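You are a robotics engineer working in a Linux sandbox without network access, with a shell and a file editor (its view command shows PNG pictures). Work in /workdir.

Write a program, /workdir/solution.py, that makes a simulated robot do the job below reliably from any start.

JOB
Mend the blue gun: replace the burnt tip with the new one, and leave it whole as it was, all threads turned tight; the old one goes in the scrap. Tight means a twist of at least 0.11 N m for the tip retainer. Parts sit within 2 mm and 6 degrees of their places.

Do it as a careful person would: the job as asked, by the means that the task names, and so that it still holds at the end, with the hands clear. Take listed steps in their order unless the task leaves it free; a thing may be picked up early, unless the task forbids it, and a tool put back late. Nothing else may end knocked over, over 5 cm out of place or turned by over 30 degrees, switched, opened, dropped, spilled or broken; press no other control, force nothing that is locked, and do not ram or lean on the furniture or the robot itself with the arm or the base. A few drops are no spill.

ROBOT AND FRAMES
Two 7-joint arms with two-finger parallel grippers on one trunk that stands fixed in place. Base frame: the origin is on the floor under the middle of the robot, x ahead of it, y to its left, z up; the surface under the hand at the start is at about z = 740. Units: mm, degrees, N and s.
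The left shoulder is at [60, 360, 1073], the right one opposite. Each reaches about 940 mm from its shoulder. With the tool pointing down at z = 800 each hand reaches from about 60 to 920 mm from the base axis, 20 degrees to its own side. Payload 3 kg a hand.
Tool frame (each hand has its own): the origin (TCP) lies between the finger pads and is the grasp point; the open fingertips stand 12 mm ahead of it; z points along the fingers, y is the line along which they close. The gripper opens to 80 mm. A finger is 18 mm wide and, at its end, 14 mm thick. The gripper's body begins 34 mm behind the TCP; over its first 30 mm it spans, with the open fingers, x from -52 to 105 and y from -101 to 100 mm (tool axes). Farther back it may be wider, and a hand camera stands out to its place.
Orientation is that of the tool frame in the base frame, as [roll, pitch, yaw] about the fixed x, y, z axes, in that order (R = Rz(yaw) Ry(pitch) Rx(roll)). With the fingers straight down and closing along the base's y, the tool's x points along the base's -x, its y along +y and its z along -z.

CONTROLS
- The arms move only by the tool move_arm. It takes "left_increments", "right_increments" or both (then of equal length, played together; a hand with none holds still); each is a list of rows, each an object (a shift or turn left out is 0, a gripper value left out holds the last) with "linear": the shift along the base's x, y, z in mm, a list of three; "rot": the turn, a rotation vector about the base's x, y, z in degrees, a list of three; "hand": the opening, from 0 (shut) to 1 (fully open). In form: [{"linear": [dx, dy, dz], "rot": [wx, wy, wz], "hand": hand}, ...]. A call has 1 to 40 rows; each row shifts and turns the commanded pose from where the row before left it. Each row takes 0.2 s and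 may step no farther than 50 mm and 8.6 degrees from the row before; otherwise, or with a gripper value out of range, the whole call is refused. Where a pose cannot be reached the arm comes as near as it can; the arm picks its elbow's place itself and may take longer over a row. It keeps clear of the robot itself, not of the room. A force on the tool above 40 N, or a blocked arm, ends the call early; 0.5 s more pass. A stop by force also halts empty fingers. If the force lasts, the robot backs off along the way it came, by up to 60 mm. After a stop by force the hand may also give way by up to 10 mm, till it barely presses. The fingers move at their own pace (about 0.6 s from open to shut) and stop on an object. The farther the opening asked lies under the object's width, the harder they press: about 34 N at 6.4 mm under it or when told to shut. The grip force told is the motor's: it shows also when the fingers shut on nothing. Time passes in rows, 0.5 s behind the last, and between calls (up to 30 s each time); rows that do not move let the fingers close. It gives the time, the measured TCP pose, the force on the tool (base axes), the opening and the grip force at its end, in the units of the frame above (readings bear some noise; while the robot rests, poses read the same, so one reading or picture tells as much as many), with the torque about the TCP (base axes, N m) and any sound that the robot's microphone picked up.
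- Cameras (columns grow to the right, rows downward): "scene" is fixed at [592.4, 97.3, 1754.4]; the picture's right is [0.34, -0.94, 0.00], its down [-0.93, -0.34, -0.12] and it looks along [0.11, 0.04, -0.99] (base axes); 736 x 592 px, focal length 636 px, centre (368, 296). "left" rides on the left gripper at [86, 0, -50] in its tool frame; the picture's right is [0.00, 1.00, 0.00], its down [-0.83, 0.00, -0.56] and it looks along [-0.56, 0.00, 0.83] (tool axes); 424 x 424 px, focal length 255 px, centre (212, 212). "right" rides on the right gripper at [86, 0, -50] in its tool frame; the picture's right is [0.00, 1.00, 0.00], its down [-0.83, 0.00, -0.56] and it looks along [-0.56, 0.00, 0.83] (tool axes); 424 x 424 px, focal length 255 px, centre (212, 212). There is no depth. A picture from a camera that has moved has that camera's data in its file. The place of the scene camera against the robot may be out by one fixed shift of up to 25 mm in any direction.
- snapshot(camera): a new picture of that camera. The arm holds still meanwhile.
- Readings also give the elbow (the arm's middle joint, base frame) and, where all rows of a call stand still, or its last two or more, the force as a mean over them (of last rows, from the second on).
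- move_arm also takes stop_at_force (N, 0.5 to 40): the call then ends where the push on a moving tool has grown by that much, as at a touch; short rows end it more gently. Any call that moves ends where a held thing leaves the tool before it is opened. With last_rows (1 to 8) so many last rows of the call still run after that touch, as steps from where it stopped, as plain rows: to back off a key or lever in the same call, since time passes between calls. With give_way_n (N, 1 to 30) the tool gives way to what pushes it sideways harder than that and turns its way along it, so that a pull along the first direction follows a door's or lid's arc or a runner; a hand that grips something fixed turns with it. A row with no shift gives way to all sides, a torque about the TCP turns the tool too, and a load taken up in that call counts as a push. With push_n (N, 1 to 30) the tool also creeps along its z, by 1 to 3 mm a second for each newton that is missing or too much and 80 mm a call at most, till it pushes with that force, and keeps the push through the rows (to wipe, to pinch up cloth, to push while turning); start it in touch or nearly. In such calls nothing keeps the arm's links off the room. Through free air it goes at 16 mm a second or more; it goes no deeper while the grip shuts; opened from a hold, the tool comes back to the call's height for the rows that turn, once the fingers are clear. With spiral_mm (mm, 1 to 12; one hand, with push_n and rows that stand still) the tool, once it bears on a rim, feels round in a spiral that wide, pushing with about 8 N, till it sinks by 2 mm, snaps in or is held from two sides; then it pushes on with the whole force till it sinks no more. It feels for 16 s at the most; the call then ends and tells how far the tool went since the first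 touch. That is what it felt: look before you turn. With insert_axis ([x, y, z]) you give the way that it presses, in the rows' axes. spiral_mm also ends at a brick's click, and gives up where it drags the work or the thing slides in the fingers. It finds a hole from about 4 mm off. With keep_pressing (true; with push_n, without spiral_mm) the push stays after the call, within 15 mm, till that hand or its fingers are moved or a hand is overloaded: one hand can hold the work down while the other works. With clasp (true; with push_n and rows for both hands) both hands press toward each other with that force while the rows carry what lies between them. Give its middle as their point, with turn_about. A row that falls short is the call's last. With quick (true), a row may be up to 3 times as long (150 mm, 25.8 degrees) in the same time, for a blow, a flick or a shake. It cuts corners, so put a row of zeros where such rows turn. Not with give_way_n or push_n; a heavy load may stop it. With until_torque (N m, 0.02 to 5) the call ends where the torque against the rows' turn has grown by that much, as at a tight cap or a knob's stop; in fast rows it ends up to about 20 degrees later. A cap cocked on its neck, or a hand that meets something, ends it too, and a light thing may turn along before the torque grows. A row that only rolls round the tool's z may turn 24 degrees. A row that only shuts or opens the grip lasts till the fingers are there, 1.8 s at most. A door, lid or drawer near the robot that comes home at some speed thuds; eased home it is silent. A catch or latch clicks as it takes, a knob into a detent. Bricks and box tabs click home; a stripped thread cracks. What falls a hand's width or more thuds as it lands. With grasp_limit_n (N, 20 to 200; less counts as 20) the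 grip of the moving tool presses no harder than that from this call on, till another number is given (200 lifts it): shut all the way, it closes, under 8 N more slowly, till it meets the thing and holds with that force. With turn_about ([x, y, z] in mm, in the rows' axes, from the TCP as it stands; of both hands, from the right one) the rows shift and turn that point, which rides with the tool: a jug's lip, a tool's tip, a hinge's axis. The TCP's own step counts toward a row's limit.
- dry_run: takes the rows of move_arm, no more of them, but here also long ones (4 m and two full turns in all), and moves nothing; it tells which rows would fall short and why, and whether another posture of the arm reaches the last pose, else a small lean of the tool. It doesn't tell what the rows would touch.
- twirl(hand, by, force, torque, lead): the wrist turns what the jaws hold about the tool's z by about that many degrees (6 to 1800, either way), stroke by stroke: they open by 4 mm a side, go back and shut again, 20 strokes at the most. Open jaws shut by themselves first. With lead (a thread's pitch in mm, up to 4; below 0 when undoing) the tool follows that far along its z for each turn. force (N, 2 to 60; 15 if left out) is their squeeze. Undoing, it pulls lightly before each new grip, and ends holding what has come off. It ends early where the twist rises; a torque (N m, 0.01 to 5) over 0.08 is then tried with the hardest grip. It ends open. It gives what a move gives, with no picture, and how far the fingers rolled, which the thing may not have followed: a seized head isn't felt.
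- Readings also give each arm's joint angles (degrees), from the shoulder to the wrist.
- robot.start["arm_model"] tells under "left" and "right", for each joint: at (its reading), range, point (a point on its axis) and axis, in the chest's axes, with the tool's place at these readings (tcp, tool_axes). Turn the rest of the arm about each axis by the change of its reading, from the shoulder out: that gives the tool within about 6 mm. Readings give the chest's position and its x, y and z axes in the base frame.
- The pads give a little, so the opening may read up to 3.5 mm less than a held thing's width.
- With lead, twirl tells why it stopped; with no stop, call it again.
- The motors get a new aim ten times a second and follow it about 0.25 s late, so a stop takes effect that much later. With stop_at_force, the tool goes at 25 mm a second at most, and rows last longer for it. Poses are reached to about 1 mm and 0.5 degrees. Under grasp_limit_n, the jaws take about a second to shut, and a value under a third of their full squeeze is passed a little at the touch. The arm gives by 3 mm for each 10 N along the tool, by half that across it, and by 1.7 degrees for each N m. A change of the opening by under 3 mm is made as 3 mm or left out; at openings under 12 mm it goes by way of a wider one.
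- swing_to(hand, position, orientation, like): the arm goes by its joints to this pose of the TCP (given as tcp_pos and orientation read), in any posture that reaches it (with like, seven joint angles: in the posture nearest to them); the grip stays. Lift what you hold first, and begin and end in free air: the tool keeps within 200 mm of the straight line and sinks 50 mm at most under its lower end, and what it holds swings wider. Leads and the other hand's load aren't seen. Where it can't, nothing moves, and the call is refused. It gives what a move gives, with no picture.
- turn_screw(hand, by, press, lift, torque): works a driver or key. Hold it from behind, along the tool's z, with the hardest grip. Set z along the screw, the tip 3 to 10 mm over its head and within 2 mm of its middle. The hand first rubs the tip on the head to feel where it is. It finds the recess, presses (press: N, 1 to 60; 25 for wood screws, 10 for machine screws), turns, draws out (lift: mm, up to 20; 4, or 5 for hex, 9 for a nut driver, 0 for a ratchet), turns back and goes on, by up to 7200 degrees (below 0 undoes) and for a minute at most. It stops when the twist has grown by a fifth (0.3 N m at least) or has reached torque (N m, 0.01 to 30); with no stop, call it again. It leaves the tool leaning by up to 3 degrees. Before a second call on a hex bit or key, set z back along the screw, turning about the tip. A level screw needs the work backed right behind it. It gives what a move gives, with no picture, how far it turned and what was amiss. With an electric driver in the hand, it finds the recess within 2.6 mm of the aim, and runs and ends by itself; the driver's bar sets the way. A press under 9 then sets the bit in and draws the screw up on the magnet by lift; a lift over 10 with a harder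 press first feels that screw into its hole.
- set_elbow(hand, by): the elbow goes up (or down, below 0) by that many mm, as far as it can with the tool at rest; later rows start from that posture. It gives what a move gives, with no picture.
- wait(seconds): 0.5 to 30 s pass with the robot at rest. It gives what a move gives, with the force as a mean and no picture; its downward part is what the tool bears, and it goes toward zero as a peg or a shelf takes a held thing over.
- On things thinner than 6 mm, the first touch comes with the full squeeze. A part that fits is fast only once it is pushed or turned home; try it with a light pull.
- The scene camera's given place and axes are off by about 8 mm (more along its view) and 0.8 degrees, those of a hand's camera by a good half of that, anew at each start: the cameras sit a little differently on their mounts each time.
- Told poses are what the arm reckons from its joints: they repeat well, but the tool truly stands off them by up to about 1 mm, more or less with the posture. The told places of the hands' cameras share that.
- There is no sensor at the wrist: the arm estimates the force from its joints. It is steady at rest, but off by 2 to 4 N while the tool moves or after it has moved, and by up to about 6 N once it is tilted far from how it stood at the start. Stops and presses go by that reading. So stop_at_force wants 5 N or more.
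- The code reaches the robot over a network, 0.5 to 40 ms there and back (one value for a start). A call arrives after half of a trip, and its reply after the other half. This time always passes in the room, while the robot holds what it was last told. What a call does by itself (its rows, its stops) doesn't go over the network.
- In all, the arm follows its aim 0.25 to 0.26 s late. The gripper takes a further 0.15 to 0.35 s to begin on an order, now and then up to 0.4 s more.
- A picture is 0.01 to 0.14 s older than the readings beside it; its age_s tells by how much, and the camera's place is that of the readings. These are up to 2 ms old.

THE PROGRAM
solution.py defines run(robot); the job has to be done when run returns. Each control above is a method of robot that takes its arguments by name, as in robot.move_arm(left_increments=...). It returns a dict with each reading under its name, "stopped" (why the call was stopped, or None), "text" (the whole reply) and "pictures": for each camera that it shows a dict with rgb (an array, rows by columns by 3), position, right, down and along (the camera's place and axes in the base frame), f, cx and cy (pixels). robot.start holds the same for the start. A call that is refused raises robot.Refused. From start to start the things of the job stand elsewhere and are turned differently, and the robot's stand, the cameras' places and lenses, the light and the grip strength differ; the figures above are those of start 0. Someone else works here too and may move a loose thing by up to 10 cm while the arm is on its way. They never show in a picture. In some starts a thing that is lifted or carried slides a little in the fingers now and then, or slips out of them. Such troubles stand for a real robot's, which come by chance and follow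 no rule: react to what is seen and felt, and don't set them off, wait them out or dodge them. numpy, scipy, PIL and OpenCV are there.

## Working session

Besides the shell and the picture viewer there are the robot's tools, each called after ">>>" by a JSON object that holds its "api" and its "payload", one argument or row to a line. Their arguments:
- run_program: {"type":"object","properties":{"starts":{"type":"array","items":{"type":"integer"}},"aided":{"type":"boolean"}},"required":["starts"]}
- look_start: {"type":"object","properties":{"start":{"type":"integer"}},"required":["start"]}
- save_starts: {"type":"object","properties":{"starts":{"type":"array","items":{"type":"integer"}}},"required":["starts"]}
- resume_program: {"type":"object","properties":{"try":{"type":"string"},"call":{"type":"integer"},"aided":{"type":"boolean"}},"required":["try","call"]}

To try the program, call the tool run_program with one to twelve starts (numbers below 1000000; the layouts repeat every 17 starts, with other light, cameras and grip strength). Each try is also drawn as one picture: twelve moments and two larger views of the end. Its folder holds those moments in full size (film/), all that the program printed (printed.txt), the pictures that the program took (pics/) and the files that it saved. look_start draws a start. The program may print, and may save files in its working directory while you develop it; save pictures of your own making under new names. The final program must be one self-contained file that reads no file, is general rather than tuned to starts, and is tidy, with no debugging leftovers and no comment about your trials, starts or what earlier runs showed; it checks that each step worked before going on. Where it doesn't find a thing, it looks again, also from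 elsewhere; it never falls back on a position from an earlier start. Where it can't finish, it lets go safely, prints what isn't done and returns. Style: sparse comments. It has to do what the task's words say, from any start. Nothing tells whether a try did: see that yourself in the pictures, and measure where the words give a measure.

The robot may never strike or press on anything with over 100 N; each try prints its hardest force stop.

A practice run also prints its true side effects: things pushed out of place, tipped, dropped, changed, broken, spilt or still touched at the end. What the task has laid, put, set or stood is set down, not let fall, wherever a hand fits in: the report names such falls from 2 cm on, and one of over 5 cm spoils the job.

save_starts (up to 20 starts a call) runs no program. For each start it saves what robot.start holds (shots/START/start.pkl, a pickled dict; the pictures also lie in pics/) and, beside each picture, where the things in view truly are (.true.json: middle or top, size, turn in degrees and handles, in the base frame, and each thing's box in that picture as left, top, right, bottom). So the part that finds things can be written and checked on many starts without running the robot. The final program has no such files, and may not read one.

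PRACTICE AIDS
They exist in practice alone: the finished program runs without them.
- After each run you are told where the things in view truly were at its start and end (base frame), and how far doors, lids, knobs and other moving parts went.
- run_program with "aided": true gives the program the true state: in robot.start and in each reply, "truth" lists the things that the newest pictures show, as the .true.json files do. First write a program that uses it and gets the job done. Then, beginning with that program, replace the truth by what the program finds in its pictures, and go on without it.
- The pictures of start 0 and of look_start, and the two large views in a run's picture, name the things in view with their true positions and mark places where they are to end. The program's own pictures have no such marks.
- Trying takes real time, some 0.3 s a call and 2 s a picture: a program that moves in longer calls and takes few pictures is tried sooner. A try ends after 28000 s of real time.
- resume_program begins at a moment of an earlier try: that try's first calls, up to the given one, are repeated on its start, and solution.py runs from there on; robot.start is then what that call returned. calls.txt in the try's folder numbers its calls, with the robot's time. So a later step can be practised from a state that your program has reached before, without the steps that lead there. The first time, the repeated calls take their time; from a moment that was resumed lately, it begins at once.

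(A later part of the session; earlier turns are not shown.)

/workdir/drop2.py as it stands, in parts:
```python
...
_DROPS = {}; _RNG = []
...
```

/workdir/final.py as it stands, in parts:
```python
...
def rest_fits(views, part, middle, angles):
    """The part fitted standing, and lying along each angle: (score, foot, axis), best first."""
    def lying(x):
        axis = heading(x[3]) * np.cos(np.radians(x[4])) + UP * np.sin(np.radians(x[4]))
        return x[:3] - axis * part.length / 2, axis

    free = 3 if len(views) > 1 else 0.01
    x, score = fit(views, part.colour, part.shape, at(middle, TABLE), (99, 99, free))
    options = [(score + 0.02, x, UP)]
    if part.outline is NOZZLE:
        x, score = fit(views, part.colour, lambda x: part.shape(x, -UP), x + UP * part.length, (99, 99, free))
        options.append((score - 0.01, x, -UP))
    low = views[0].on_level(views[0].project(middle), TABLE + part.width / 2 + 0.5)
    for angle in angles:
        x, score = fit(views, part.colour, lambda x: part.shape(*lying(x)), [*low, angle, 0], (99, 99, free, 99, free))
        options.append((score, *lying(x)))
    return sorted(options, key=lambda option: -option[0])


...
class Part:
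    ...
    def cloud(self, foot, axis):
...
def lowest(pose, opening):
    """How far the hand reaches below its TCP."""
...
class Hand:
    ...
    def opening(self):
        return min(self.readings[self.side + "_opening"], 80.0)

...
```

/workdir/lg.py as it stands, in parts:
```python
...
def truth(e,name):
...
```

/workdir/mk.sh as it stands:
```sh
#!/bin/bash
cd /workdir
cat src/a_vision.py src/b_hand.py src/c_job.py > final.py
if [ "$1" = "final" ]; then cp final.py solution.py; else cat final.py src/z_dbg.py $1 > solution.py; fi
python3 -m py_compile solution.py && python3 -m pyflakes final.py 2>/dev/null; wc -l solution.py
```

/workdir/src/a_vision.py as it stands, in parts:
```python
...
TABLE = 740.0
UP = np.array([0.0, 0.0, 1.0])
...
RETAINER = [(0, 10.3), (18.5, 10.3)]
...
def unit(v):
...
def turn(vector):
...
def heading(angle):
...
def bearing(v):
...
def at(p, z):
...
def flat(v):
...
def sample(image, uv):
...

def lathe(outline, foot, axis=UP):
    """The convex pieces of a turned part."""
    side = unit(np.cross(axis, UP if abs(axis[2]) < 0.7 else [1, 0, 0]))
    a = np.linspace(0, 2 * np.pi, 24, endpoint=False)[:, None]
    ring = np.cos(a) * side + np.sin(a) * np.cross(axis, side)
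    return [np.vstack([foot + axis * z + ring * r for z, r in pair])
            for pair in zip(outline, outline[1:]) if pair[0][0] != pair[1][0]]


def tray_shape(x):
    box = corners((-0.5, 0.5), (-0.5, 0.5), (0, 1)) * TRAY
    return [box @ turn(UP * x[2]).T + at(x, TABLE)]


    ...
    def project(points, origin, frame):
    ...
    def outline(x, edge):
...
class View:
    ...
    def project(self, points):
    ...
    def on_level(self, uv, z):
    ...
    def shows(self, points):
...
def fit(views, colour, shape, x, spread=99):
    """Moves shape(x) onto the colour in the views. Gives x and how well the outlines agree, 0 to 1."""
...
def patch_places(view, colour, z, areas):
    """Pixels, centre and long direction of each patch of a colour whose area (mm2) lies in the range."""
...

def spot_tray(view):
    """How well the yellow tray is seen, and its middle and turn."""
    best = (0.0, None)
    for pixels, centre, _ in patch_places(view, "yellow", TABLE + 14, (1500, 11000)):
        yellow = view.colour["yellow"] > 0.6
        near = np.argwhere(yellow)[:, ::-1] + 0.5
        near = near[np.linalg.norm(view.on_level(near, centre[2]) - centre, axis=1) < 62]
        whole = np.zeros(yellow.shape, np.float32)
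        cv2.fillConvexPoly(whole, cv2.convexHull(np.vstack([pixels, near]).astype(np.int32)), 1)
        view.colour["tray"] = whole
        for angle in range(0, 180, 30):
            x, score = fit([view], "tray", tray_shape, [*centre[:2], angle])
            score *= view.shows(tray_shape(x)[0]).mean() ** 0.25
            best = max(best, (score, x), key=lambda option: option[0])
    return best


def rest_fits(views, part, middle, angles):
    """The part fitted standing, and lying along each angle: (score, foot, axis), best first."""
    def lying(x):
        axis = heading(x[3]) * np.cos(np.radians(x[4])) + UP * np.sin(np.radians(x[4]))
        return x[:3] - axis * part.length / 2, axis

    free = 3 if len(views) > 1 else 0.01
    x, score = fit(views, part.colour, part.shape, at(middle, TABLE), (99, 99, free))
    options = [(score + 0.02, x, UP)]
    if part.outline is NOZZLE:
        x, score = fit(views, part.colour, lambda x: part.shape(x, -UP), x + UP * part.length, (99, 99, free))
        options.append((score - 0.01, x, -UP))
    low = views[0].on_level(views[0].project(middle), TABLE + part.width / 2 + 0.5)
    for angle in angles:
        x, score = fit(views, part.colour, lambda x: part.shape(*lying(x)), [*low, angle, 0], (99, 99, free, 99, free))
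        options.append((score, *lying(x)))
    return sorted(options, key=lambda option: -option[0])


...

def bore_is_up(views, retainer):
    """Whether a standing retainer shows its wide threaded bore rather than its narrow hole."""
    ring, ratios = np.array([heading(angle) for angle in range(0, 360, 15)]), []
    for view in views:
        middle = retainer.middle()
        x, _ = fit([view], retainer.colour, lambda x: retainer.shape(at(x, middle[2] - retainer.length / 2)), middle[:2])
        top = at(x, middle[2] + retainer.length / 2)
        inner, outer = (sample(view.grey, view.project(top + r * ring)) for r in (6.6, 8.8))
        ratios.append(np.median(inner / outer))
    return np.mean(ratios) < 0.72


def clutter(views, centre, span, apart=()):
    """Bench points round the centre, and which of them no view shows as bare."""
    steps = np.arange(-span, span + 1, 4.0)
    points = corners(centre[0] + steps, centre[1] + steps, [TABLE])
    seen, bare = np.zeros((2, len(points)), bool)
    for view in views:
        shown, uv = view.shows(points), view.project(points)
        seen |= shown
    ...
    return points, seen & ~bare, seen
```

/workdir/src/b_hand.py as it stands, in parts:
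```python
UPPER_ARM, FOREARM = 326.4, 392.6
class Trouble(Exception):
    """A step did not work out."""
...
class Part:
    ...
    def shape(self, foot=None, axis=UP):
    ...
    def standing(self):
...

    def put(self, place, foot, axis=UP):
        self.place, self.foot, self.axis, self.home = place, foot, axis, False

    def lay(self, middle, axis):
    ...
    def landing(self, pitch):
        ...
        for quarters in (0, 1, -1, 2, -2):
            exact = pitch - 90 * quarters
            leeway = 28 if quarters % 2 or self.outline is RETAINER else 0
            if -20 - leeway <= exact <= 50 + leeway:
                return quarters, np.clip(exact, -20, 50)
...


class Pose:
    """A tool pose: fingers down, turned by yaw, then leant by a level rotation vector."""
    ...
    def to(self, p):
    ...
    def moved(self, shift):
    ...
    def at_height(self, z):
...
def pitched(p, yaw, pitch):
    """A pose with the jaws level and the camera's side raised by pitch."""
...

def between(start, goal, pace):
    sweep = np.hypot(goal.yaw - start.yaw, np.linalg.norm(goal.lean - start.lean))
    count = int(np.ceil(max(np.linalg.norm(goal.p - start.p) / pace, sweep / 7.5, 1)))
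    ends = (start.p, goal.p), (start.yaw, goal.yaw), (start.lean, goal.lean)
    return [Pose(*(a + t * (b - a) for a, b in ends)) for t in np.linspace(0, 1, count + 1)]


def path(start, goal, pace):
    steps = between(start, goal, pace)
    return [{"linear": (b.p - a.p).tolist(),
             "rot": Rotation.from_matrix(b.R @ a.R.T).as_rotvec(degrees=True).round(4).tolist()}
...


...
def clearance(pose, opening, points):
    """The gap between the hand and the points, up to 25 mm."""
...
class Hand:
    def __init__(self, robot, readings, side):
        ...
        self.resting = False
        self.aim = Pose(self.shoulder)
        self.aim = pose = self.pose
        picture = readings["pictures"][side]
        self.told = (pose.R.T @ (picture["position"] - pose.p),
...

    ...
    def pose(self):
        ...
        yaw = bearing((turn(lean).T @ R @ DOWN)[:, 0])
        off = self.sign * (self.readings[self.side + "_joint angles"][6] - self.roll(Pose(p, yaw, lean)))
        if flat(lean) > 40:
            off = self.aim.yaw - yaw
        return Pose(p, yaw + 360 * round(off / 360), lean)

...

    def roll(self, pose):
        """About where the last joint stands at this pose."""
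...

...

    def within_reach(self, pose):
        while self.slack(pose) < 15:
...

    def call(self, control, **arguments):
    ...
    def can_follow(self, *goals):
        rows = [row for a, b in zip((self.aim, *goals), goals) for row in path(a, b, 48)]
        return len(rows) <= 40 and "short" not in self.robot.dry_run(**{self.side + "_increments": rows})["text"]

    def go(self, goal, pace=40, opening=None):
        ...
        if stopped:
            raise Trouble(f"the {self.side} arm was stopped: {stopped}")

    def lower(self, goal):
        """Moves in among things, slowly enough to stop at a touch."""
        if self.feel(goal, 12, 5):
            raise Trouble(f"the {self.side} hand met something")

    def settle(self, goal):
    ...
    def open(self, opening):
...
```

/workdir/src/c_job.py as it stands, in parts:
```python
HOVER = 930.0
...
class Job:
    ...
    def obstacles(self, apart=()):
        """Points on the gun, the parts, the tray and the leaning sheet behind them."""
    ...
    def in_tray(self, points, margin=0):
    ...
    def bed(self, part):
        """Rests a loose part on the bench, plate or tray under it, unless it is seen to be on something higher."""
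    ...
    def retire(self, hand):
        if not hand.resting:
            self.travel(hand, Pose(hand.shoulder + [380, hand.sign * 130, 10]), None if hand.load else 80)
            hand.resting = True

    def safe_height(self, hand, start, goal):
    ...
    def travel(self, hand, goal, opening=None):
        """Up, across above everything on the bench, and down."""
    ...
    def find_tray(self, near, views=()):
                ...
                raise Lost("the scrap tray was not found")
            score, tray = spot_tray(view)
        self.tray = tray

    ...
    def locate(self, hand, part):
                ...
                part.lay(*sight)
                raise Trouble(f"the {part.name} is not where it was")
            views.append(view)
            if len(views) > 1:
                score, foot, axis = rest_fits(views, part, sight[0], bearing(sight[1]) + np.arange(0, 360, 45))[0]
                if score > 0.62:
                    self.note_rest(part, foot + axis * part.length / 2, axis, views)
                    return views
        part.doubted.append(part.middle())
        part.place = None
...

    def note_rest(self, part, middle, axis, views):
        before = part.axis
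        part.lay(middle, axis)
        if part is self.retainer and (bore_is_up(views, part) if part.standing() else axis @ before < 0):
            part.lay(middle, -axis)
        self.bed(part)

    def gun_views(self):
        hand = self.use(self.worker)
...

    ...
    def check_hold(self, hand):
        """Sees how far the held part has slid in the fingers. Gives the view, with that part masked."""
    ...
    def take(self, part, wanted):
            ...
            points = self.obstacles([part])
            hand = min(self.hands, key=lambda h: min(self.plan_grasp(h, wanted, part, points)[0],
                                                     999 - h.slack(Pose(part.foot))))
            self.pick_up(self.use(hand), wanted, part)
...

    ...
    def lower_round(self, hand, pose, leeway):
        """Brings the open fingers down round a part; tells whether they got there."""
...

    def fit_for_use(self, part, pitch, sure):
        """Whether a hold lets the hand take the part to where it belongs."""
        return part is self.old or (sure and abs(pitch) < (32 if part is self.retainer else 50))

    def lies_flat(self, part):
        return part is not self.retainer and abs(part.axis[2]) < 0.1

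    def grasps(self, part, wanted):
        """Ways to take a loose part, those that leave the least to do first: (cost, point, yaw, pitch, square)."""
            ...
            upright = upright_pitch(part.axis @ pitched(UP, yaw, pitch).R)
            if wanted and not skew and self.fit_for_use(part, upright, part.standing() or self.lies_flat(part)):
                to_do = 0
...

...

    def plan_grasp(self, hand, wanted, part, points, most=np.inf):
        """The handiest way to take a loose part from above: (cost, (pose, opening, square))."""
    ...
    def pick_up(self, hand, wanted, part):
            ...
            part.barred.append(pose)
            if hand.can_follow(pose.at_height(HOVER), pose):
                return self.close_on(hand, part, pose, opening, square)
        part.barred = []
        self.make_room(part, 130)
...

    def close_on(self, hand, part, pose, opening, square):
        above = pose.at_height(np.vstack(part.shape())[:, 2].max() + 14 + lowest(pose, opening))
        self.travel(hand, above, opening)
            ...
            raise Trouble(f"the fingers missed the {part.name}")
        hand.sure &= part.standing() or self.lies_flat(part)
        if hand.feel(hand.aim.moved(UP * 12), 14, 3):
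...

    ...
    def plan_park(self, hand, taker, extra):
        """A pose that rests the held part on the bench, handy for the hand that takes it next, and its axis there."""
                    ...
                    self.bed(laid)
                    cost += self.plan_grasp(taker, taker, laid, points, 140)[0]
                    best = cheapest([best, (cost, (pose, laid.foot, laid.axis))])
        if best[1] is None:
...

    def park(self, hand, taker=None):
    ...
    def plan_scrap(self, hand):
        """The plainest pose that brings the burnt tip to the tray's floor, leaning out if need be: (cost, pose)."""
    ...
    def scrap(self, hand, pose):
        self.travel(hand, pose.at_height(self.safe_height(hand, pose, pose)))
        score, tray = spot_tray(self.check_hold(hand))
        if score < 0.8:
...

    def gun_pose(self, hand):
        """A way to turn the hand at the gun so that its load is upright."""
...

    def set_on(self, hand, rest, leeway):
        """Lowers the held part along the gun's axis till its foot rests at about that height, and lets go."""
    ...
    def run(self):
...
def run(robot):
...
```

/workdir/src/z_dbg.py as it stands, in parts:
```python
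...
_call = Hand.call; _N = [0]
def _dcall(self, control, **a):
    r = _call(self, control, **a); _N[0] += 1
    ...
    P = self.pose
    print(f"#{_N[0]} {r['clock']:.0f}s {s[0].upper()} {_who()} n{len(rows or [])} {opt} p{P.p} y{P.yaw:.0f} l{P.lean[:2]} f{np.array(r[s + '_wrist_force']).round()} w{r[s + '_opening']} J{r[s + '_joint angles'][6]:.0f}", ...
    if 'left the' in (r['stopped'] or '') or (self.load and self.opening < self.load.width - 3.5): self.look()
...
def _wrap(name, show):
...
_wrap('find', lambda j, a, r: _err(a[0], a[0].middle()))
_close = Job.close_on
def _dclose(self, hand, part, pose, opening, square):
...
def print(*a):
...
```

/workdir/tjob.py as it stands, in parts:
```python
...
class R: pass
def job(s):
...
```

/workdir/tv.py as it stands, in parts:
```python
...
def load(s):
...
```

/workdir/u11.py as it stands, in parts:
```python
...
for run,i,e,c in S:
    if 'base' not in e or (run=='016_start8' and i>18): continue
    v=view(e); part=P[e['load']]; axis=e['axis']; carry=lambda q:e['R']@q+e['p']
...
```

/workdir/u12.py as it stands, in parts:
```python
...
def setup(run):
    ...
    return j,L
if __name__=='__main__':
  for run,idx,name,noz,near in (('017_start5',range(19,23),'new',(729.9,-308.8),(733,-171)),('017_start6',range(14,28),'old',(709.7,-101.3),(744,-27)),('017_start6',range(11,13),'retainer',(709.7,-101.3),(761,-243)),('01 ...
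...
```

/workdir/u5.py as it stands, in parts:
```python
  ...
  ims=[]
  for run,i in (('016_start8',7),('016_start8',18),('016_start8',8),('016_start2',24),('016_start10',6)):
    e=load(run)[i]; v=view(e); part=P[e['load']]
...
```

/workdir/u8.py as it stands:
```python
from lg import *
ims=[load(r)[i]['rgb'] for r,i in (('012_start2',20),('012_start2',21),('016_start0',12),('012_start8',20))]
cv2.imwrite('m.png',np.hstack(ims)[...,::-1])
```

```bash
cd /workdir && cp -r src src_v4 && python3 - <<'E'
import re
def sub(path, old, new):
    s=open(path).read(); assert s.count(old)==1,(path,old[:50],s.count(old)); open(path,'w').write(s.replace(old,new))
def between(path, a, b, new):
    s=open(path).read(); i=s.index(a); k=s.index(b,i); open(path,'w').write(s[:i]+new+s[k:])
A,B,C='src/a_vision.py','src/b_hand.py','src/c_job.py'
between(A,'def bore_is_up','def clutter','''def narrow_end(views, retainer):
    """The way from the retainer's wide threaded bore to its narrow hole, told from the end that faces the camera."""
    foot, axis, middle = retainer.foot, retainer.axis, retainer.middle()
    facing = unit(views[0].eye - middle) @ axis
    if abs(facing) < 0.6:
        return axis
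    out, contrasts = axis * np.sign(facing), []
    for view in views:
        shift, _ = fit([view], retainer.colour, lambda x: retainer.shape(foot + at(x, 0), axis), [0, 0])
        end = middle + at(shift, 0) + out * retainer.length / 2
        inner, outer = (sample(view.grey + 0.03, view.project(end + r * ring(axis))) for r in (6.7, 9.1))
        contrasts.append(np.median(abs(np.log(inner / outer))))
    return -out if min(contrasts) > 0.3 else out


''')
between(A,'def lathe','def tray_shape','''def ring(axis):
    side = unit(np.cross(axis, UP if abs(axis[2]) < 0.7 else [1, 0, 0]))
    a = np.linspace(0, 2 * np.pi, 24, endpoint=False)[:, None]
    return np.cos(a) * side + np.sin(a) * np.cross(axis, side)


def lathe(outline, foot, axis=UP):
    """The convex pieces of a turned part."""
    around = ring(axis)
    return [np.vstack([foot + axis * z + around * r for z, r in pair])
            for pair in zip(outline, outline[1:]) if pair[0][0] != pair[1][0]]


''')
between(A,'def spot_tray','def rest_fits','''def spot_tray(view, known=None):
    """How well the yellow tray is seen, and its middle and turn. Where it is known to be, a part of it will do."""
    best = (0.0, None)
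    for pixels, centre, _ in patch_places(view, "yellow", TABLE + 14, (1500, 11000)):
        yellow = view.colour["yellow"] > 0.6
        near = np.argwhere(yellow)[:, ::-1] + 0.5
        near = near[np.linalg.norm(view.on_level(near, centre[2]) - centre, axis=1) < 62]
        whole = np.zeros(yellow.shape, np.float32)
        cv2.fillConvexPoly(whole, cv2.convexHull(np.vstack([pixels, near]).astype(np.int32)), 1)
        view.colour["tray"] = whole
        if known is not None:
            x, score = fit([view], "tray", tray_shape, known, 5)
            if score > 0.88 and flat(x - known) < 8:
                return score, x
        for angle in range(0, 180, 30):
            x, score = fit([view], "tray", tray_shape, [*centre[:2], angle])
            score *= view.shows(tray_shape(x)[0]).mean() ** 0.25
            best = max(best, (score, x), key=lambda option: option[0])
    return best


''')
between(B,'    def roll(self','    def within_reach','''    def forearm(self, pose):
        """Where the wrist is at this pose, from the shoulder, and the way the forearm points with the elbow up."""
        z = pose.R[:, 2]
        flange = pose.p - 207 * z - self.shoulder
        way = unit(flange)
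        for _ in range(3):
            wrist = flange - 88 * unit(way - z * (way @ z))
            reach = np.linalg.norm(wrist)
            drop = np.arccos(min((reach ** 2 + FOREARM ** 2 - UPPER_ARM ** 2) / (2 * FOREARM * reach), 1))
            slope = np.arcsin(wrist[2] / reach) - drop - 0.21
            way = np.cos(slope) * unit(at(wrist, 0)) + np.sin(slope) * UP
        return wrist, way

    def slack(self, pose):
        """How much of the arm's reach is left at this pose."""
        return UPPER_ARM + FOREARM - np.linalg.norm(self.forearm(pose)[0])

    def wrist_angles(self, pose):
        """About where the last three joints stand at this pose: twist, bend and roll."""
        way, z = self.forearm(pose)[1], pose.R[:, 2]
        side, plain = heading(bearing(way) + 90), pose.yaw - bearing(way)
        roll = plain + (bearing(-way @ pose.R) - plain + 180) % 360 - 180
        return bearing([z @ np.cross(side, way), z @ side]), np.degrees(np.arccos(z @ way)), self.sign * roll

    def reaches(self, pose, spare=12):
        if self.slack(pose) < spare:
            return False
        twist, bend, roll = self.wrist_angles(pose)
        return abs(twist) < 125 and bend > 18 and self.roll_range[0] + 14 < roll < self.roll_range[1] - 14

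    def gap(self, pose, opening, points):
        """The gap between hand or wrist and the points, up to 25 mm."""
        gap = clearance(pose, opening, points)
        if flat(pose.lean) > 20:
            gap = min(gap, np.linalg.norm(points - self.shoulder - self.forearm(pose)[0], axis=1).min() - 65)
        return gap

''')
sub(B,'''        off = self.sign * (self.readings[self.side + "_joint angles"][6] - self.roll(Pose(p, yaw, lean)))
        if flat(lean) > 40:
            off = self.aim.yaw - yaw
''','''        off = self.sign * (self.readings[self.side + "_joint angles"][6] - self.wrist_angles(Pose(p, yaw, lean))[2])
''')
sub(B,'''        self.aim = Pose(self.shoulder)
        self.aim = pose = self.pose
''','''        self.rest = Pose(self.shoulder + [380, self.sign * 130, 10])
        self.posture = model["at"]
        self.aim = pose = self.pose
''')
sub(B,'''            raise Trouble(f"the {self.side} arm was stopped: {stopped}")
''','''            raise Trouble(f"the {self.side} arm was stopped: {stopped}")
        if np.linalg.norm(self.aim.p - goal.p) + 150 * np.linalg.norm(self.aim.R - goal.R) > 40:
            self.call("swing_to", hand=self.side, position=self.rest.p.tolist(), orientation=[180, 0, 180],
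                      like=self.posture)
            self.aim = self.pose
            raise Trouble(f"the {self.side} arm could not follow")
''')
sub(B,'''            leeway = 28 if quarters % 2 or self.outline is RETAINER else 0
''','''            leeway = 28 * (quarters % 2)
''')
sub(C,'self.travel(hand, Pose(hand.shoulder + [380, hand.sign * 130, 10]), None if hand.load else 80)','self.travel(hand, hand.rest, None if hand.load else 80)')
between(C,'    def note_rest','    def gun_views','''    def note_rest(self, part, middle, axis, views):
        before = part.axis
        part.lay(middle, axis)
        if part is self.retainer:
            part.lay(middle, narrow_end(views, part) if part.standing() else axis * np.copysign(1, axis @ before))
        self.bed(part)

''')
between(C,'    def fit_for_use','    def grasps','''    def fit_for_use(self, part, pitch, sure):
        """Whether a hold lets the hand take the part to where it belongs."""
        return part is self.old or (sure and -35 < pitch < 98)

''')
sub(C,'self.fit_for_use(part, upright, part.standing() or self.lies_flat(part))','self.fit_for_use(part, upright, part.true_to_bench())')
sub(C,'hand.sure &= part.standing() or self.lies_flat(part)','hand.sure &= part.true_to_bench()')
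sub(B,'''    def put(self, place''','''    def true_to_bench(self):
        return self.standing() or abs(self.axis[2]) < 0.1

    def put(self, place''')
sub(C,'''            if hand.can_follow(pose.at_height(HOVER), pose):
                return self.close_on(hand, part, pose, opening, square)
''','''            if hand.can_follow(pose.at_height(HOVER), pose) and self.approach(hand, part, pose, opening):
                return self.close_on(hand, part, pose, opening, square)
''')
sub(C,'''    def close_on(self, hand, part, pose, opening, square):
        above =''','''    def approach(self, hand, part, pose, opening):
        """Takes a last look from just above; tells whether the part is the way round that it was thought to be."""
        above =''')
sub(C,'''                raise Trouble(f"the {part.name} is not where it was")
        if not (self.lower_round(hand, pose, 7)''','''                raise Trouble(f"the {part.name} is not where it was")
        if part is self.retainer and not part.standing() and narrow_end([view], part) @ part.axis < 0:
            part.lay(part.middle(), -part.axis)
            return False
        return True

    def close_on(self, hand, part, pose, opening, square):
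        if not (self.lower_round(hand, pose, 7)''')
between(C,'    def gun_pose','    def set_on','''    def leaning_poses(self, hand):
        """Ways to turn a leaning hand at the gun so that its load is upright, the most at ease first."""
        points, options = self.obstacles([hand.load]), []
        for yaw in range(-240, 241, 15):
            pose = pitched(self.gun, yaw, hand.pitch)
            pose = pose.to(at(self.gun, hand.load.seat) - pose.R @ hand.base)
            gap = hand.gap(pose, 80, points)
            if gap > 4 and hand.reaches(pose) and hand.reaches(pose.moved(UP * 110)):
                twist, bend, roll = hand.wrist_angles(pose)
                strain = max(70 - hand.slack(pose), 0) / 2 + max(50 - bend, 0) + max(abs(twist) - 90, 0) + abs(roll) / 10
                options.append((strain + 3 * max(18 - gap, 0), pose))
        return [pose for _, pose in sorted(options, key=lambda option: option[0])]

    def gun_pose(self, hand):
        if abs(hand.pitch) < 8:
            return pitched(self.gun, 0, hand.pitch)
        for pose in self.leaning_poses(hand)[:6]:
            above = pose.at_height(self.safe_height(hand, hand.aim, pose))
            if hand.aim.p[2] < above.p[2] - 3:
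                hand.go(hand.aim.at_height(above.p[2]), 25)
            if hand.can_follow(above, pose):
                return pose
        self.park(hand)
        raise Trouble("the gun cannot be reached with that hold")

''')
sub(C,'spot_tray(self.check_hold(hand))','spot_tray(self.check_hold(hand), self.tray)')
sub(C,'''            score, tray = spot_tray(view)
            self.tray = tray if''','''            score, tray = spot_tray(view, self.tray)
            self.tray = tray if''')
E
./mk.sh && cat > tmount.py <<'E'
from tjob import *
seen=set()
for s in range(17):
    j=job(s); h=j.worker; key=(tuple(j.gun),h.side)
    print('L',s,j.gun,h.side, 'slack',round(h.slack(F.Pose(F.at(j.gun,880)))), ' scrap',[round(min(j.plan_scrap(x)[0],999)) for x in j.hands])
    if key in seen: continue
    seen.add(key)
    for p in j.parts: p.place=None
    for part,g in ((j.new,24),(j.retainer,10.5),(j.nozzle,42)):
        out=f'   {part.name:9}'
        for pitch in (93,75,45,-30):
            h.load=part; a=np.radians(pitch); h.axis=np.array([np.sin(a),0,-np.cos(a)]); h.base=np.array([0,0,5.])-g*h.axis
            P=j.leaning_poses(h)
            out+=f' | {pitch}: n{len(P)}'+(f' y{P[0].yaw:.0f} sl{h.slack(P[0]):.0f} J{np.round(h.wrist_angles(P[0])).astype(int)} g{h.gap(P[0],80,j.obstacles([part])):.0f}' if P else '')
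        print(out)
E
python3 tmount.py
```

```text
1554 solution.py
L 0 [730.  90. 818.] left slack 85  scrap [73, 20]
   new tip   | 93: n6 y-135 sl91 J[ 97  88 -38] g25 | 75: n8 y-135 sl104 J[ 86  73 -43] g25 | 45: n10 y75 sl77 J[-51  66  59] g25 | -30: n9 y-105 sl85 J[ -36   58 -111] g25
   retainer  | 93: n3 y-135 sl86 J[ 97  88 -38] g21 | 75: n8 y-135 sl101 J[ 87  73 -43] g25 | 45: n10 y75 sl76 J[-51  65  59] g25 | -30: n9 y-105 sl84 J[ -37   57 -111] g25
   nozzle    | 93: n3 y-135 sl87 J[ 97  88 -38] g21 | 75: n8 y-135 sl102 J[ 87  73 -43] g25 | 45: n10 y75 sl77 J[-51  65  59] g25 | -30: n9 y-105 sl84 J[ -37   57 -111] g25
L 1 [730.  90. 818.] left slack 85  scrap [999, 21]
L 2 [780. -60. 818.] right slack 27  scrap [999, 12]
   new tip   | 93: n4 y150 sl82 J[-111   77  -37] g25 | 75: n6 y-90 sl54 J[84 73 51] g25 | 45: n8 y-90 sl60 J[56 56 71] g25 | -30: n10 y90 sl56 J[ 37  53 -95] g25
   retainer  | 93: n4 y150 sl78 J[-111   77  -36] g19 | 75: n6 y150 sl87 J[-100   61  -44] g25 | 45: n8 y-90 sl59 J[56 55 70] g25 | -30: n10 y90 sl55 J[ 37  52 -95] g25
   nozzle    | 93: n4 y150 sl78 J[-111   77  -36] g21 | 75: n6 y150 sl87 J[-100   61  -44] g25 | 45: n8 y-90 sl59 J[56 55 70] g25 | -30: n10 y90 sl55 J[ 37  52 -95] g25
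L 3 [730. -10. 818.] right slack 51  scrap [999, 6]
   new tip   | 93: n6 y-90 sl76 J[101  84  40] g25 | 75: n7 y-90 sl88 J[90 69 46] g25 | 45: n10 y135 sl71 J[-55  59 -66] g25 | -30: n9 y-45 sl71 J[-37  54 101] g25
   retainer  | 93: n6 y-90 sl72 J[101  84  39] g21 | 75: n6 y-90 sl85 J[90 69 45] g25 | 45: n10 y135 sl69 J[-55  58 -65] g25 | -30: n9 y-45 sl70 J[-38  53 102] g25
   nozzle    | 93: n6 y-90 sl73 J[101  84  39] g21 | 75: n6 y-90 sl85 J[90 69 45] g25 | 45: n10 y135 sl70 J[-55  58 -65] g25 | -30: n9 y-45 sl70 J[-38  53 101] g25
L 4 [730.  90. 818.] left slack 84  scrap [13, 16]
L 5 [ 730. -210.  818.] right slack 120  scrap [999, 2]
   new tip   | 93: n8 y-90 sl86 J[87 96 39] g25 | 75: n9 y120 sl118 J[-81  78 -41] g25 | 45: n13 y-75 sl88 J[47 71 53] g25 | -30: n10 y90 sl128 J[  40   50 -111] g25
   retainer  | 93: n6 y-90 sl82 J[87 96 38] g21 | 75: n9 y120 sl115 J[-82  77 -40] g23 | 45: n14 y-75 sl87 J[47 70 52] g25 | -30: n10 y90 sl127 J[  41   49 -112] g25
   nozzle    | 93: n7 y-90 sl83 J[87 96 38] g21 | 75: n9 y120 sl116 J[-82  77 -40] g25 | 45: n14 y-75 sl87 J[47 70 52] g25 | -30: n10 y90 sl127 J[  41   49 -111] g25
L 6 [730. -10. 818.] right slack 51  scrap [999, 9]
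L 7 [730.  90. 818.] left slack 85  scrap [999, 11]
L 8 [730.  90. 818.] left slack 84  scrap [16, 999]
L 9 [730. -10. 818.] right slack 51  scrap [999, 14]
L 10 [730.  90. 818.] left slack 85  scrap [15, 29]
L 11 [730. -10. 818.] left slack 42  scrap [24, 52]
   new tip   | 93: n6 y-150 sl78 J[105  82 -39] g25 | 75: n6 y90 sl83 J[-91  68  47] g25 | 45: n10 y90 sl86 J[-61  49  70] g25 | -30: n9 y-90 sl79 J[-39  46 -92] g25
   retainer  | 93: n3 y-150 sl74 J[105  82 -38] g21 | 75: n6 y90 sl80 J[-91  68  46] g21 | 45: n10 y90 sl84 J[-62  48  69] g25 | -30: n9 y-90 sl78 J[-40  45 -93] g25
   nozzle    | 93: n3 y-150 sl75 J[105  82 -38] g21 | 75: n6 y90 sl81 J[-91  68  46] g23 | 45: n10 y90 sl84 J[-62  48  69] g25 | -30: n9 y-90 sl79 J[-40  45 -93] g25
L 12 [ 730. -110.  818.] right slack 92  scrap [999, 15]
   new tip   | 93: n6 y-90 sl88 J[94 90 39] g25 | 75: n9 y135 sl114 J[-88  72 -42] g25 | 45: n11 y-75 sl80 J[50 67 58] g25 | -30: n9 y105 sl89 J[  36   58 -112] g25
   retainer  | 93: n5 y-90 sl84 J[94 90 38] g21 | 75: n9 y135 sl111 J[-88  72 -41] g25 | 45: n11 y-75 sl79 J[51 66 57] g25 | -30: n9 y105 sl88 J[  37   57 -113] g25
   nozzle    | 93: n6 y-90 sl85 J[94 90 38] g21 | 75: n9 y135 sl112 J[-88  72 -41] g25 | 45: n11 y-75 sl80 J[50 66 58] g25 | -30: n9 y105 sl88 J[  36   57 -113] g25
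L 13 [730.  90. 818.] left slack 85  scrap [15, 12]
L 14 [730. -60. 818.] right slack 73  scrap [999, 3]
   new tip   | 93: n6 y135 sl74 J[-95  89 -41] g19 | 75: n8 y-90 sl97 J[87 72 44] g25 | 45: n10 y-75 sl72 J[51 65 61] g25 | -30: n9 y105 sl77 J[  36   57 -108] g25
   retainer  | 93: n5 y-90 sl80 J[98 87 38] g21 | 75: n8 y-90 sl94 J[87 72 44] g25 | 45: n10 y-75 sl71 J[52 64 61] g25 | -30: n9 y105 sl77 J[  37   56 -109] g25
   nozzle    | 93: n6 y-90 sl81 J[98 87 39] g21 | 75: n8 y-90 sl95 J[87 72 44] g25 | 45: n10 y-75 sl71 J[52 64 61] g25 | -30: n9 y105 sl77 J[  37   57 -109] g25
L 15 [730.  40. 818.] right slack 27  scrap [88, 27]
   new tip   | 93: n6 y-90 sl65 J[105  81  41] g25 | 75: n6 y150 sl71 J[-91  67 -49] g25 | 45: n8 y150 sl73 J[-60  49 -72] g25 | -30: n9 y-30 sl66 J[-38  47  90] g25
   retainer  | 93: n6 y-90 sl61 J[105  81  41] g21 | 75: n6 y150 sl68 J[-91  67 -48] g25 | 45: n8 y150 sl71 J[-60  49 -71] g25 | -30: n9 y-30 sl65 J[-39  46  91] g25
   nozzle    | 93: n6 y-90 sl62 J[105  81  41] g21 | 75: n6 y150 sl69 J[-91  67 -48] g25 | 45: n8 y150 sl71 J[-60  49 -71] g25 | -30: n9 y-30 sl65 J[-39  47  91] g25
L 16 [730.  90. 818.] left slack 85  scrap [14, 11]
```

```bash
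cd /workdir && cat drop2.py && python3 - <<'E'
exec(open('/dev/stdin').read()) if 0 else None
def sub(path, old, new):
    s=open(path).read(); assert s.count(old)==1,(path,old[:50],s.count(old)); open(path,'w').write(s.replace(old,new))
A,B,C='src/a_vision.py','src/b_hand.py','src/c_job.py'
sub(B,'''def between(start, goal, pace):
    sweep = np.hypot(goal.yaw - start.yaw, np.linalg.norm(goal.lean - start.lean))
    count = int(np.ceil(max(np.linalg.norm(goal.p - start.p) / pace, sweep / 7.5, 1)))
''','''def between(start, goal, pace, turning=7.5):
    turns = abs(goal.yaw - start.yaw), flat(goal.lean - start.lean)
    count = int(np.ceil(max(np.linalg.norm(goal.p - start.p) / pace, (flat(turns) + 0.3 * min(turns)) / turning, 1)))
''')
sub(B,'''def path(start, goal, pace):
    steps = between(start, goal, pace)
''','''def path(start, goal, pace, turning=7.5):
    steps = between(start, goal, pace, turning)
''')
sub(B,'''for row in path(a, b, 48)]
        return len(rows) <= 40 and "short" not in''','''for row in path(a, b, 70, 20)]
        return "short" not in''')
sub(C,'''                strain = max(70 - hand.slack(pose), 0) / 2 + max(50 - bend, 0) + max(abs(twist) - 90, 0) + abs(roll) / 10
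                options.append((strain + 3 * max(18 - gap, 0), pose))
''','''                strain = max(70 - hand.slack(pose), 0) / 2 + max(50 - bend, 0) + max(abs(twist) - 90, 0)
                options.append((strain + 3 * max(18 - gap, 0) + (abs(roll) + abs(yaw - hand.aim.yaw)) / 15, pose))
''')
E
cat > ed.py <<'E'
A,B,C,D='src/a_vision.py','src/b_hand.py','src/c_job.py','src/z_dbg.py'
def sub(path, old, new):
    s=open(path).read(); assert s.count(old)==1,(path,old[:50],s.count(old)); open(path,'w').write(s.replace(old,new))
def span(path, a, b, new):
    s=open(path).read(); i=s.index(a); k=s.index(b,i); open(path,'w').write(s[:i]+new+s[k:])
E
grep -n "WAY\|short" runs/018_start11/full.txt | head -3 | cut -c1-400; cat tmc.py
```

```text
# ---------------- practice only: lets things go tilted, low over the bench, to rehearse the recovery
_DROPS = {}; _RNG = []
_MOST = {'nozzle': 1, 'retainer': 2, 'burnt tip': 1, 'new tip': 1}
def _tumble(hand):
    if not _RNG: _RNG.append(np.random.default_rng(int(abs(hand.readings['left_tcp_pos'][0] * 10 + hand.readings['right_tcp_pos'][1] * 1000))))
    rng, part = _RNG[0], hand.load
    if part and abs(hand.pitch) < 5 and hand.sure and _DROPS.get(part.name, 0) < _MOST[part.name] and rng.random() < 0.7:
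        _DROPS[part.name] = _DROPS.get(part.name, 0) + 1
        mid = pitched(hand.aim.p + UP * (rng.uniform(25, 45) + 20 * (part.name != 'retainer')), hand.aim.yaw, rng.uniform(28, 42))
        hand.go(hand.aim.at_height(mid.p[2]), 20); hand.go(mid, 20)
        hand.load = None
        hand.rows([{'hand': min(1, (hand.opening + 30) / 80)}] + [{}] * 4)
        part.put(None, at(mid.p, TABLE)); hand.look()
        print(f'DROP {part.name} at {mid.p}')
        raise Trouble(f"the {part.name} was dropped for practice")
_settle = Hand.settle
def _dsettle(self, goal):
    _settle(self, goal)
    if _sys._getframe(1).f_code.co_name == 'park': _tumble(self)
Hand.settle = _dsettle
_close2 = Job.close_on
def _dclose2(self, hand, *a):
    _close2(self, hand, *a); _tumble(hand)
Job.close_on = _dclose2
105:#86 239s L seat_tip/pick_up n5  p[659.  -89.9 824.7] y-89 l[24.3 -0.2] f[1. 0. 1.] w9.9 J-44 left hand out of reach, approached as far as the arm can: row 4 (row 4: the arm is stretched; short by 1.0 mm and 3.0 degrees)
237:#202 425s L seen_on_gun/gun_views n10  p[735.7  17.2 966.1] y-36 l[-20.8 -37.1] f[ 1.  1. -0.] w79.9 J-159 left hand out of reach, approached as far as the arm can: row 2 (row 2: joint 6 at its end (1 is at the shoulder); short by 2.0 mm
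238:#203 426s L seen_on_gun/gun_views n9 stop_a=12 p[736.1  16.8 965.8] y-36 l[-20.3 -36.4] f[ 0.  2. -2.] w79.9 J-170 left hand out of reach, approached as far as the arm can: row 1 (row 1: joint 6 at its end (1 is at the shoulder); short by 4.0 mm
from tjob import *
import collections
rng=np.random.default_rng(1); stat=collections.Counter(); bad=[]; tm=[]
for s in (0,2,5,8,12,14):
    j=job(s)
    for name in ('nozzle','new','retainer'):
        part=getattr(j,name)
        for p in j.parts: p.place='hand'
        if name!='new': j.new.put('gun',F.at(j.gun,848))
        pts=j.obstacles([part]); n=0
        while n<25:
            mid=F.at(j.gun,740)+np.r_[rng.normal(0,70,2),0]+[-30,0,0]; ax=F.heading(rng.uniform(0,360))
            if name=='retainer' and rng.random()<.4: ax=F.UP*rng.choice([-1,1])
            part.put('bench',mid-ax*part.length/2,ax); j.bed(part)
            cl=part.cloud(part.foot,part.axis); o=pts[pts[:,2]>749]
            if np.linalg.norm(cl[::3,None]-o[np.linalg.norm(o-mid,axis=1)<70][None],axis=2).min(initial=99)<4 or j.in_tray(mid,-8): continue
            loc=(mid-j.gun)@F.turn(F.UP*90)
            if -12<loc[0]<280 and abs(loc[1])<14: continue
            n+=1; t0=time.time()
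            c,p=F.cheapest([j.plan_grasp(h,j.worker,part,pts) for h in j.hands]); tm.append(time.time()-t0)
            k='none' if p is None else 'direct' if c<44 else 'relay<80' if c<80 else 'relay<150' if c<150 else 'rake'
            stat[name,k]+=1
            if p is None: bad.append((s,name,loc[:2].round(),round(F.bearing(ax)-90)))
for k in sorted(stat): print(k,stat[k])
print(np.mean(tm),max(tm))
for b in bad: print(b)
```

```bash
cd /workdir && ./mk.sh && cat > tmc2.py <<'E'
from u12 import *
import collections,time,multiprocessing as mp
RUNS=['018_start4','018_start5','018_start11','018_start12','018_start14','018_start15','016_start0','016_start2','016_start8','018_start16']
def one(run):
    rng=np.random.default_rng(len(run)+int(run.split('start')[1])); j,L=setup(run); out=[]
    for name in ('nozzle','new','retainer'):
        part=getattr(j,name)
        for p in j.parts: p.place='hand'
        if name!='new': j.new.put('gun',F.at(j.gun,848))
        pts=j.obstacles([part]); n=0
        while n<int(sys.argv[1]):
            mid=F.at(j.gun,740)+np.r_[rng.normal(0,70,2),0]+[-30,0,0]; ax=F.heading(rng.uniform(0,360))
            if name=='retainer' and rng.random()<.3: ax=F.UP*-1
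            part.lay(mid,ax); j.bed(part)
            cl=part.cloud(part.foot,part.axis); o=pts[pts[:,2]>749]
            if np.linalg.norm(cl[::3,None]-o[np.linalg.norm(o-mid,axis=1)<70][None],axis=2).min(initial=99)<4 or j.in_tray(mid,-8): continue
            loc=(mid-j.gun)@F.turn(F.UP*90)
            if -12<loc[0]<280 and abs(loc[1])<14: continue
            n+=1; story=[]; t0=time.time()
            for k in range(1,8):
                h=min(j.hands,key=lambda h:min(j.plan_grasp(h,j.worker,part,pts)[0],999-h.slack(F.Pose(part.foot))))
                c,p=j.plan_grasp(h,j.worker,part,pts)
                if p is None: k=99; break
                pose,op,square=p
                axis,middle=part.axis@pose.R,(part.middle()-pose.p)@pose.R*[1,0,1]
                h.load,h.axis=part,F.unit(axis*[1,not square,1]); h.base=middle-h.axis*part.length/2; h.sure=square and part.true_to_bench()
                j.readings[h.side+'_opening']=part.width
                story.append(f"{h.side[0]}{c:.0f}{'' if square else 'x'}@{part.middle()[:2].round().astype(int)}p{h.pitch:.0f}")
                if h is j.worker and j.fit_for_use(part,h.pitch,h.sure): h.load=None; break
                try: pose,foot,axis=j.plan_park(h,j.worker,[])
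                except F.Trouble: k=98; h.load=None; break
                part.put('bench',foot,axis); h.load=None
            out.append((name,k,run[9:],loc[:2].round(),' '.join(story),time.time()-t0))
    return out
if __name__=='__main__':
    res=sum(mp.Pool(4).map(one,RUNS),[])
    for name in ('nozzle','new','retainer'): print(name,sorted(collections.Counter(r[1] for r in res if r[0]==name).items()))
    print('time',np.mean([r[-1] for r in res]),max(r[-1] for r in res))
    for r in res:
        if r[1]>(3 if r[0]=='retainer' else 2): print(*r[:-1])
E
nproc; time python3 tmc2.py 10 2>&1 | cut -c1-200 | head -60
```

```text
1554 solution.py
2
nozzle [(1, 36), (2, 59), (99, 5)]
new [(1, 39), (2, 55), (7, 1), (99, 5)]
retainer [(1, 17), (2, 75), (3, 3), (7, 2), (99, 3)]
time 2.88248983224233 23.23783016204834
retainer 99 4 [70. 24.] 
nozzle 99 14 [ 83. -55.] 
new 7 14 [-51.  64.] l86@[ 666 -111]p-93 l75@[654  -4]p-93 l75@[654  -4]p-93 l75@[654  -4]p-93 l75@[654  -4]p-93 l75@[654  -4]p-93 l75@[654  -4]p-93
new 99 14 [  34. -166.] 
retainer 7 14 [23. 95.] l104x@[635 -37]p90 l104x@[654  -4]p90 l104x@[654  -4]p90 l104x@[654  -4]p90 l104x@[654  -4]p90 l104x@[654  -4]p90 l104x@[654  -4]p90
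retainer 7 14 [ 11. 118.] l77@[612 -49]p-90 l75@[638  12]p-90 l75@[638  12]p-90 l75@[638  12]p-90 l75@[638  12]p-90 l75@[638  12]p-90 l75@[638  12]p-90
new 99 15 [ 41. -47.] 
retainer 99 15 [ 25. -47.] 
nozzle 99 2 [ 62. -94.] 
nozzle 99 2 [ 29. -97.] 
nozzle 99 2 [114. -56.] 
new 99 2 [ 77. -52.] 
new 99 2 [-31. -52.] 
new 99 2 [  5. -39.] 
retainer 99 2 [ -4. -63.] 
nozzle 99 8 [ -65. -168.] 
real	4m6.788s
user	7m44.096s
sys	0m0.647s
```

```bash
cd /workdir && python3 - <<'E'
from ed import *
sub(C,'''min(self.plan_grasp(h, wanted, part, points)[0],
                                                     999 - h.slack(Pose(part.foot))))''','''min(self.plan_grasp(h, wanted, part, points)[0] + 25 * (h is not wanted),
                                                     999 - h.slack(Pose(part.foot))))''')
sub(C,'''                    cost += self.plan_grasp(taker, taker, laid, points, 140)[0]
''','''                    no_change = flat(spot - part.middle()) < 25 and axis @ part.axis > 0.9
                    cost += self.plan_grasp(taker, taker, laid, points, 140)[0] + 60 * no_change
''')
E
./mk.sh; cat > v4.py <<'E'
from lg import *
from u5 import P
import glob
for run in sorted(glob.glob('runs/01[6-8]_*')):
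    run=run[5:]; L=load(run); part=P['new tip']; out=run
    t=[truth(e,'new tip') for e in L[:4] if truth(e,'new tip')]
    if not t: continue
    c=np.array(t[0]['centre'],float)
    for e in L[2:4]:
        v=view(e)
        if not v.shows(c[None])[0]: out+=' | -'; continue
        for px,centre,angle in F.patch_places(v,'copper',761,(60,1000)):
            if F.flat(centre-c)<25:
                o=F.rest_fits([v],part,centre,(angle,angle+180)); st=[s for s,f,a in o if a[2]>.9][0]; ly=max(s for s,f,a in o if a[2]<.9)
                out+=f' | st {st:.2f} ly {ly:.2f}'
    print(out)
E
python3 v4.py
```

```text
1555 solution.py
016_start0 | st 0.85 ly 0.57 | st 0.87 ly 0.84
016_start10 | - | st 0.76 ly 0.77
016_start2 | st 0.89 ly 0.51 | st 0.89 ly 0.85
016_start8 | st 0.77 ly 0.76 | st 0.79 ly 0.88
017_start1 | - | st 0.84 ly 0.49
017_start3 | - | st 0.86 ly 0.49
017_start4 | st 0.80 ly 0.80 | st 0.82 ly 0.69
017_start5 | - | st 0.84 ly 0.59
017_start6 | st 0.87 ly 0.50 | st 0.81 ly 0.76
017_start7 | st 0.84 ly 0.79 | st 0.80 ly 0.57
017_start8 | st 0.81 ly 0.79 | st 0.78 ly 0.87
017_start9 | st 0.86 ly 0.68 | st 0.83 ly 0.67
018_start11 | st 0.83 ly 0.63 | st 0.86 ly 0.78
018_start12 | st 0.90 ly 0.65 | st 0.90 ly 0.58
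018_start13 | - | st 0.78 ly 0.77
018_start14 | st 0.94 ly 0.92 | st 0.80 ly 0.43
018_start15 | - | st 0.78 ly 0.78
018_start16 | st 0.80 ly 0.86 | st 0.81 ly 0.71
018_start4 | st 0.81 ly 0.80 | st 0.78 ly 0.68
018_start5 | - | st 0.85 ly 0.59
```

```bash
cd /workdir && python3 - <<'E'
from ed import *
sub(A,'''    options = [(score + 0.02, x, UP)]
''','''    options = [(score + (0.12 if part.foot is None else 0.02), x, UP)]
''')
sub(D,'''J{r[s + '_joint angles'][6]:.0f}"''','''J{np.round(r[s + '_joint angles'][4:]).astype(int)}"''')
sub(D,'''def _dcall(self, control, **a):''','''_JOB = []
def _dcall(self, control, **a):''')
sub(D,'''_close = Job.close_on''','''_wrap('gun_pose', lambda j, a, r: f"yaw {r.yaw:.0f} lean {flat(r.lean):.0f} J{np.round(a[0].wrist_angles(r))}")
_wrap('approach', lambda j, a, r: r)
_init = Job.__init__
def _dinit(self, robot):
    _init(self, robot); _JOB.append(self)
Job.__init__ = _dinit
_close = Job.close_on''')
sub('drop2.py','''        _DROPS[part.name] = _DROPS.get(part.name, 0) + 1
        mid = pitched(hand.aim.p + UP * (rng.uniform(25, 45) + 20 * (part.name != 'retainer')), hand.aim.yaw, rng.uniform(28, 42))
''','''        p = hand.aim.p + UP * (rng.uniform(20, 35) + 10 * (part.name != 'retainer')); lean = rng.uniform(28, 40)
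        mids = [Pose(p, hand.aim.yaw, lean * heading(a)) for a in rng.uniform(0, 360, 12)]
        mids = [m for m in mids if hand.reaches(m) and hand.gap(m, 80, _JOB[0].obstacles([part])) > 10 and m.p[2] - lowest(m, 80) > 748]
        if not mids: return
        mid = mids[0]; _DROPS[part.name] = _DROPS.get(part.name, 0) + 1
''')
sub('drop2.py',"'retainer': 2, 'burnt tip': 1","'retainer': 1, 'burnt tip': 0")
E
./mk.sh drop2.py
```

```text
1590 solution.py
```

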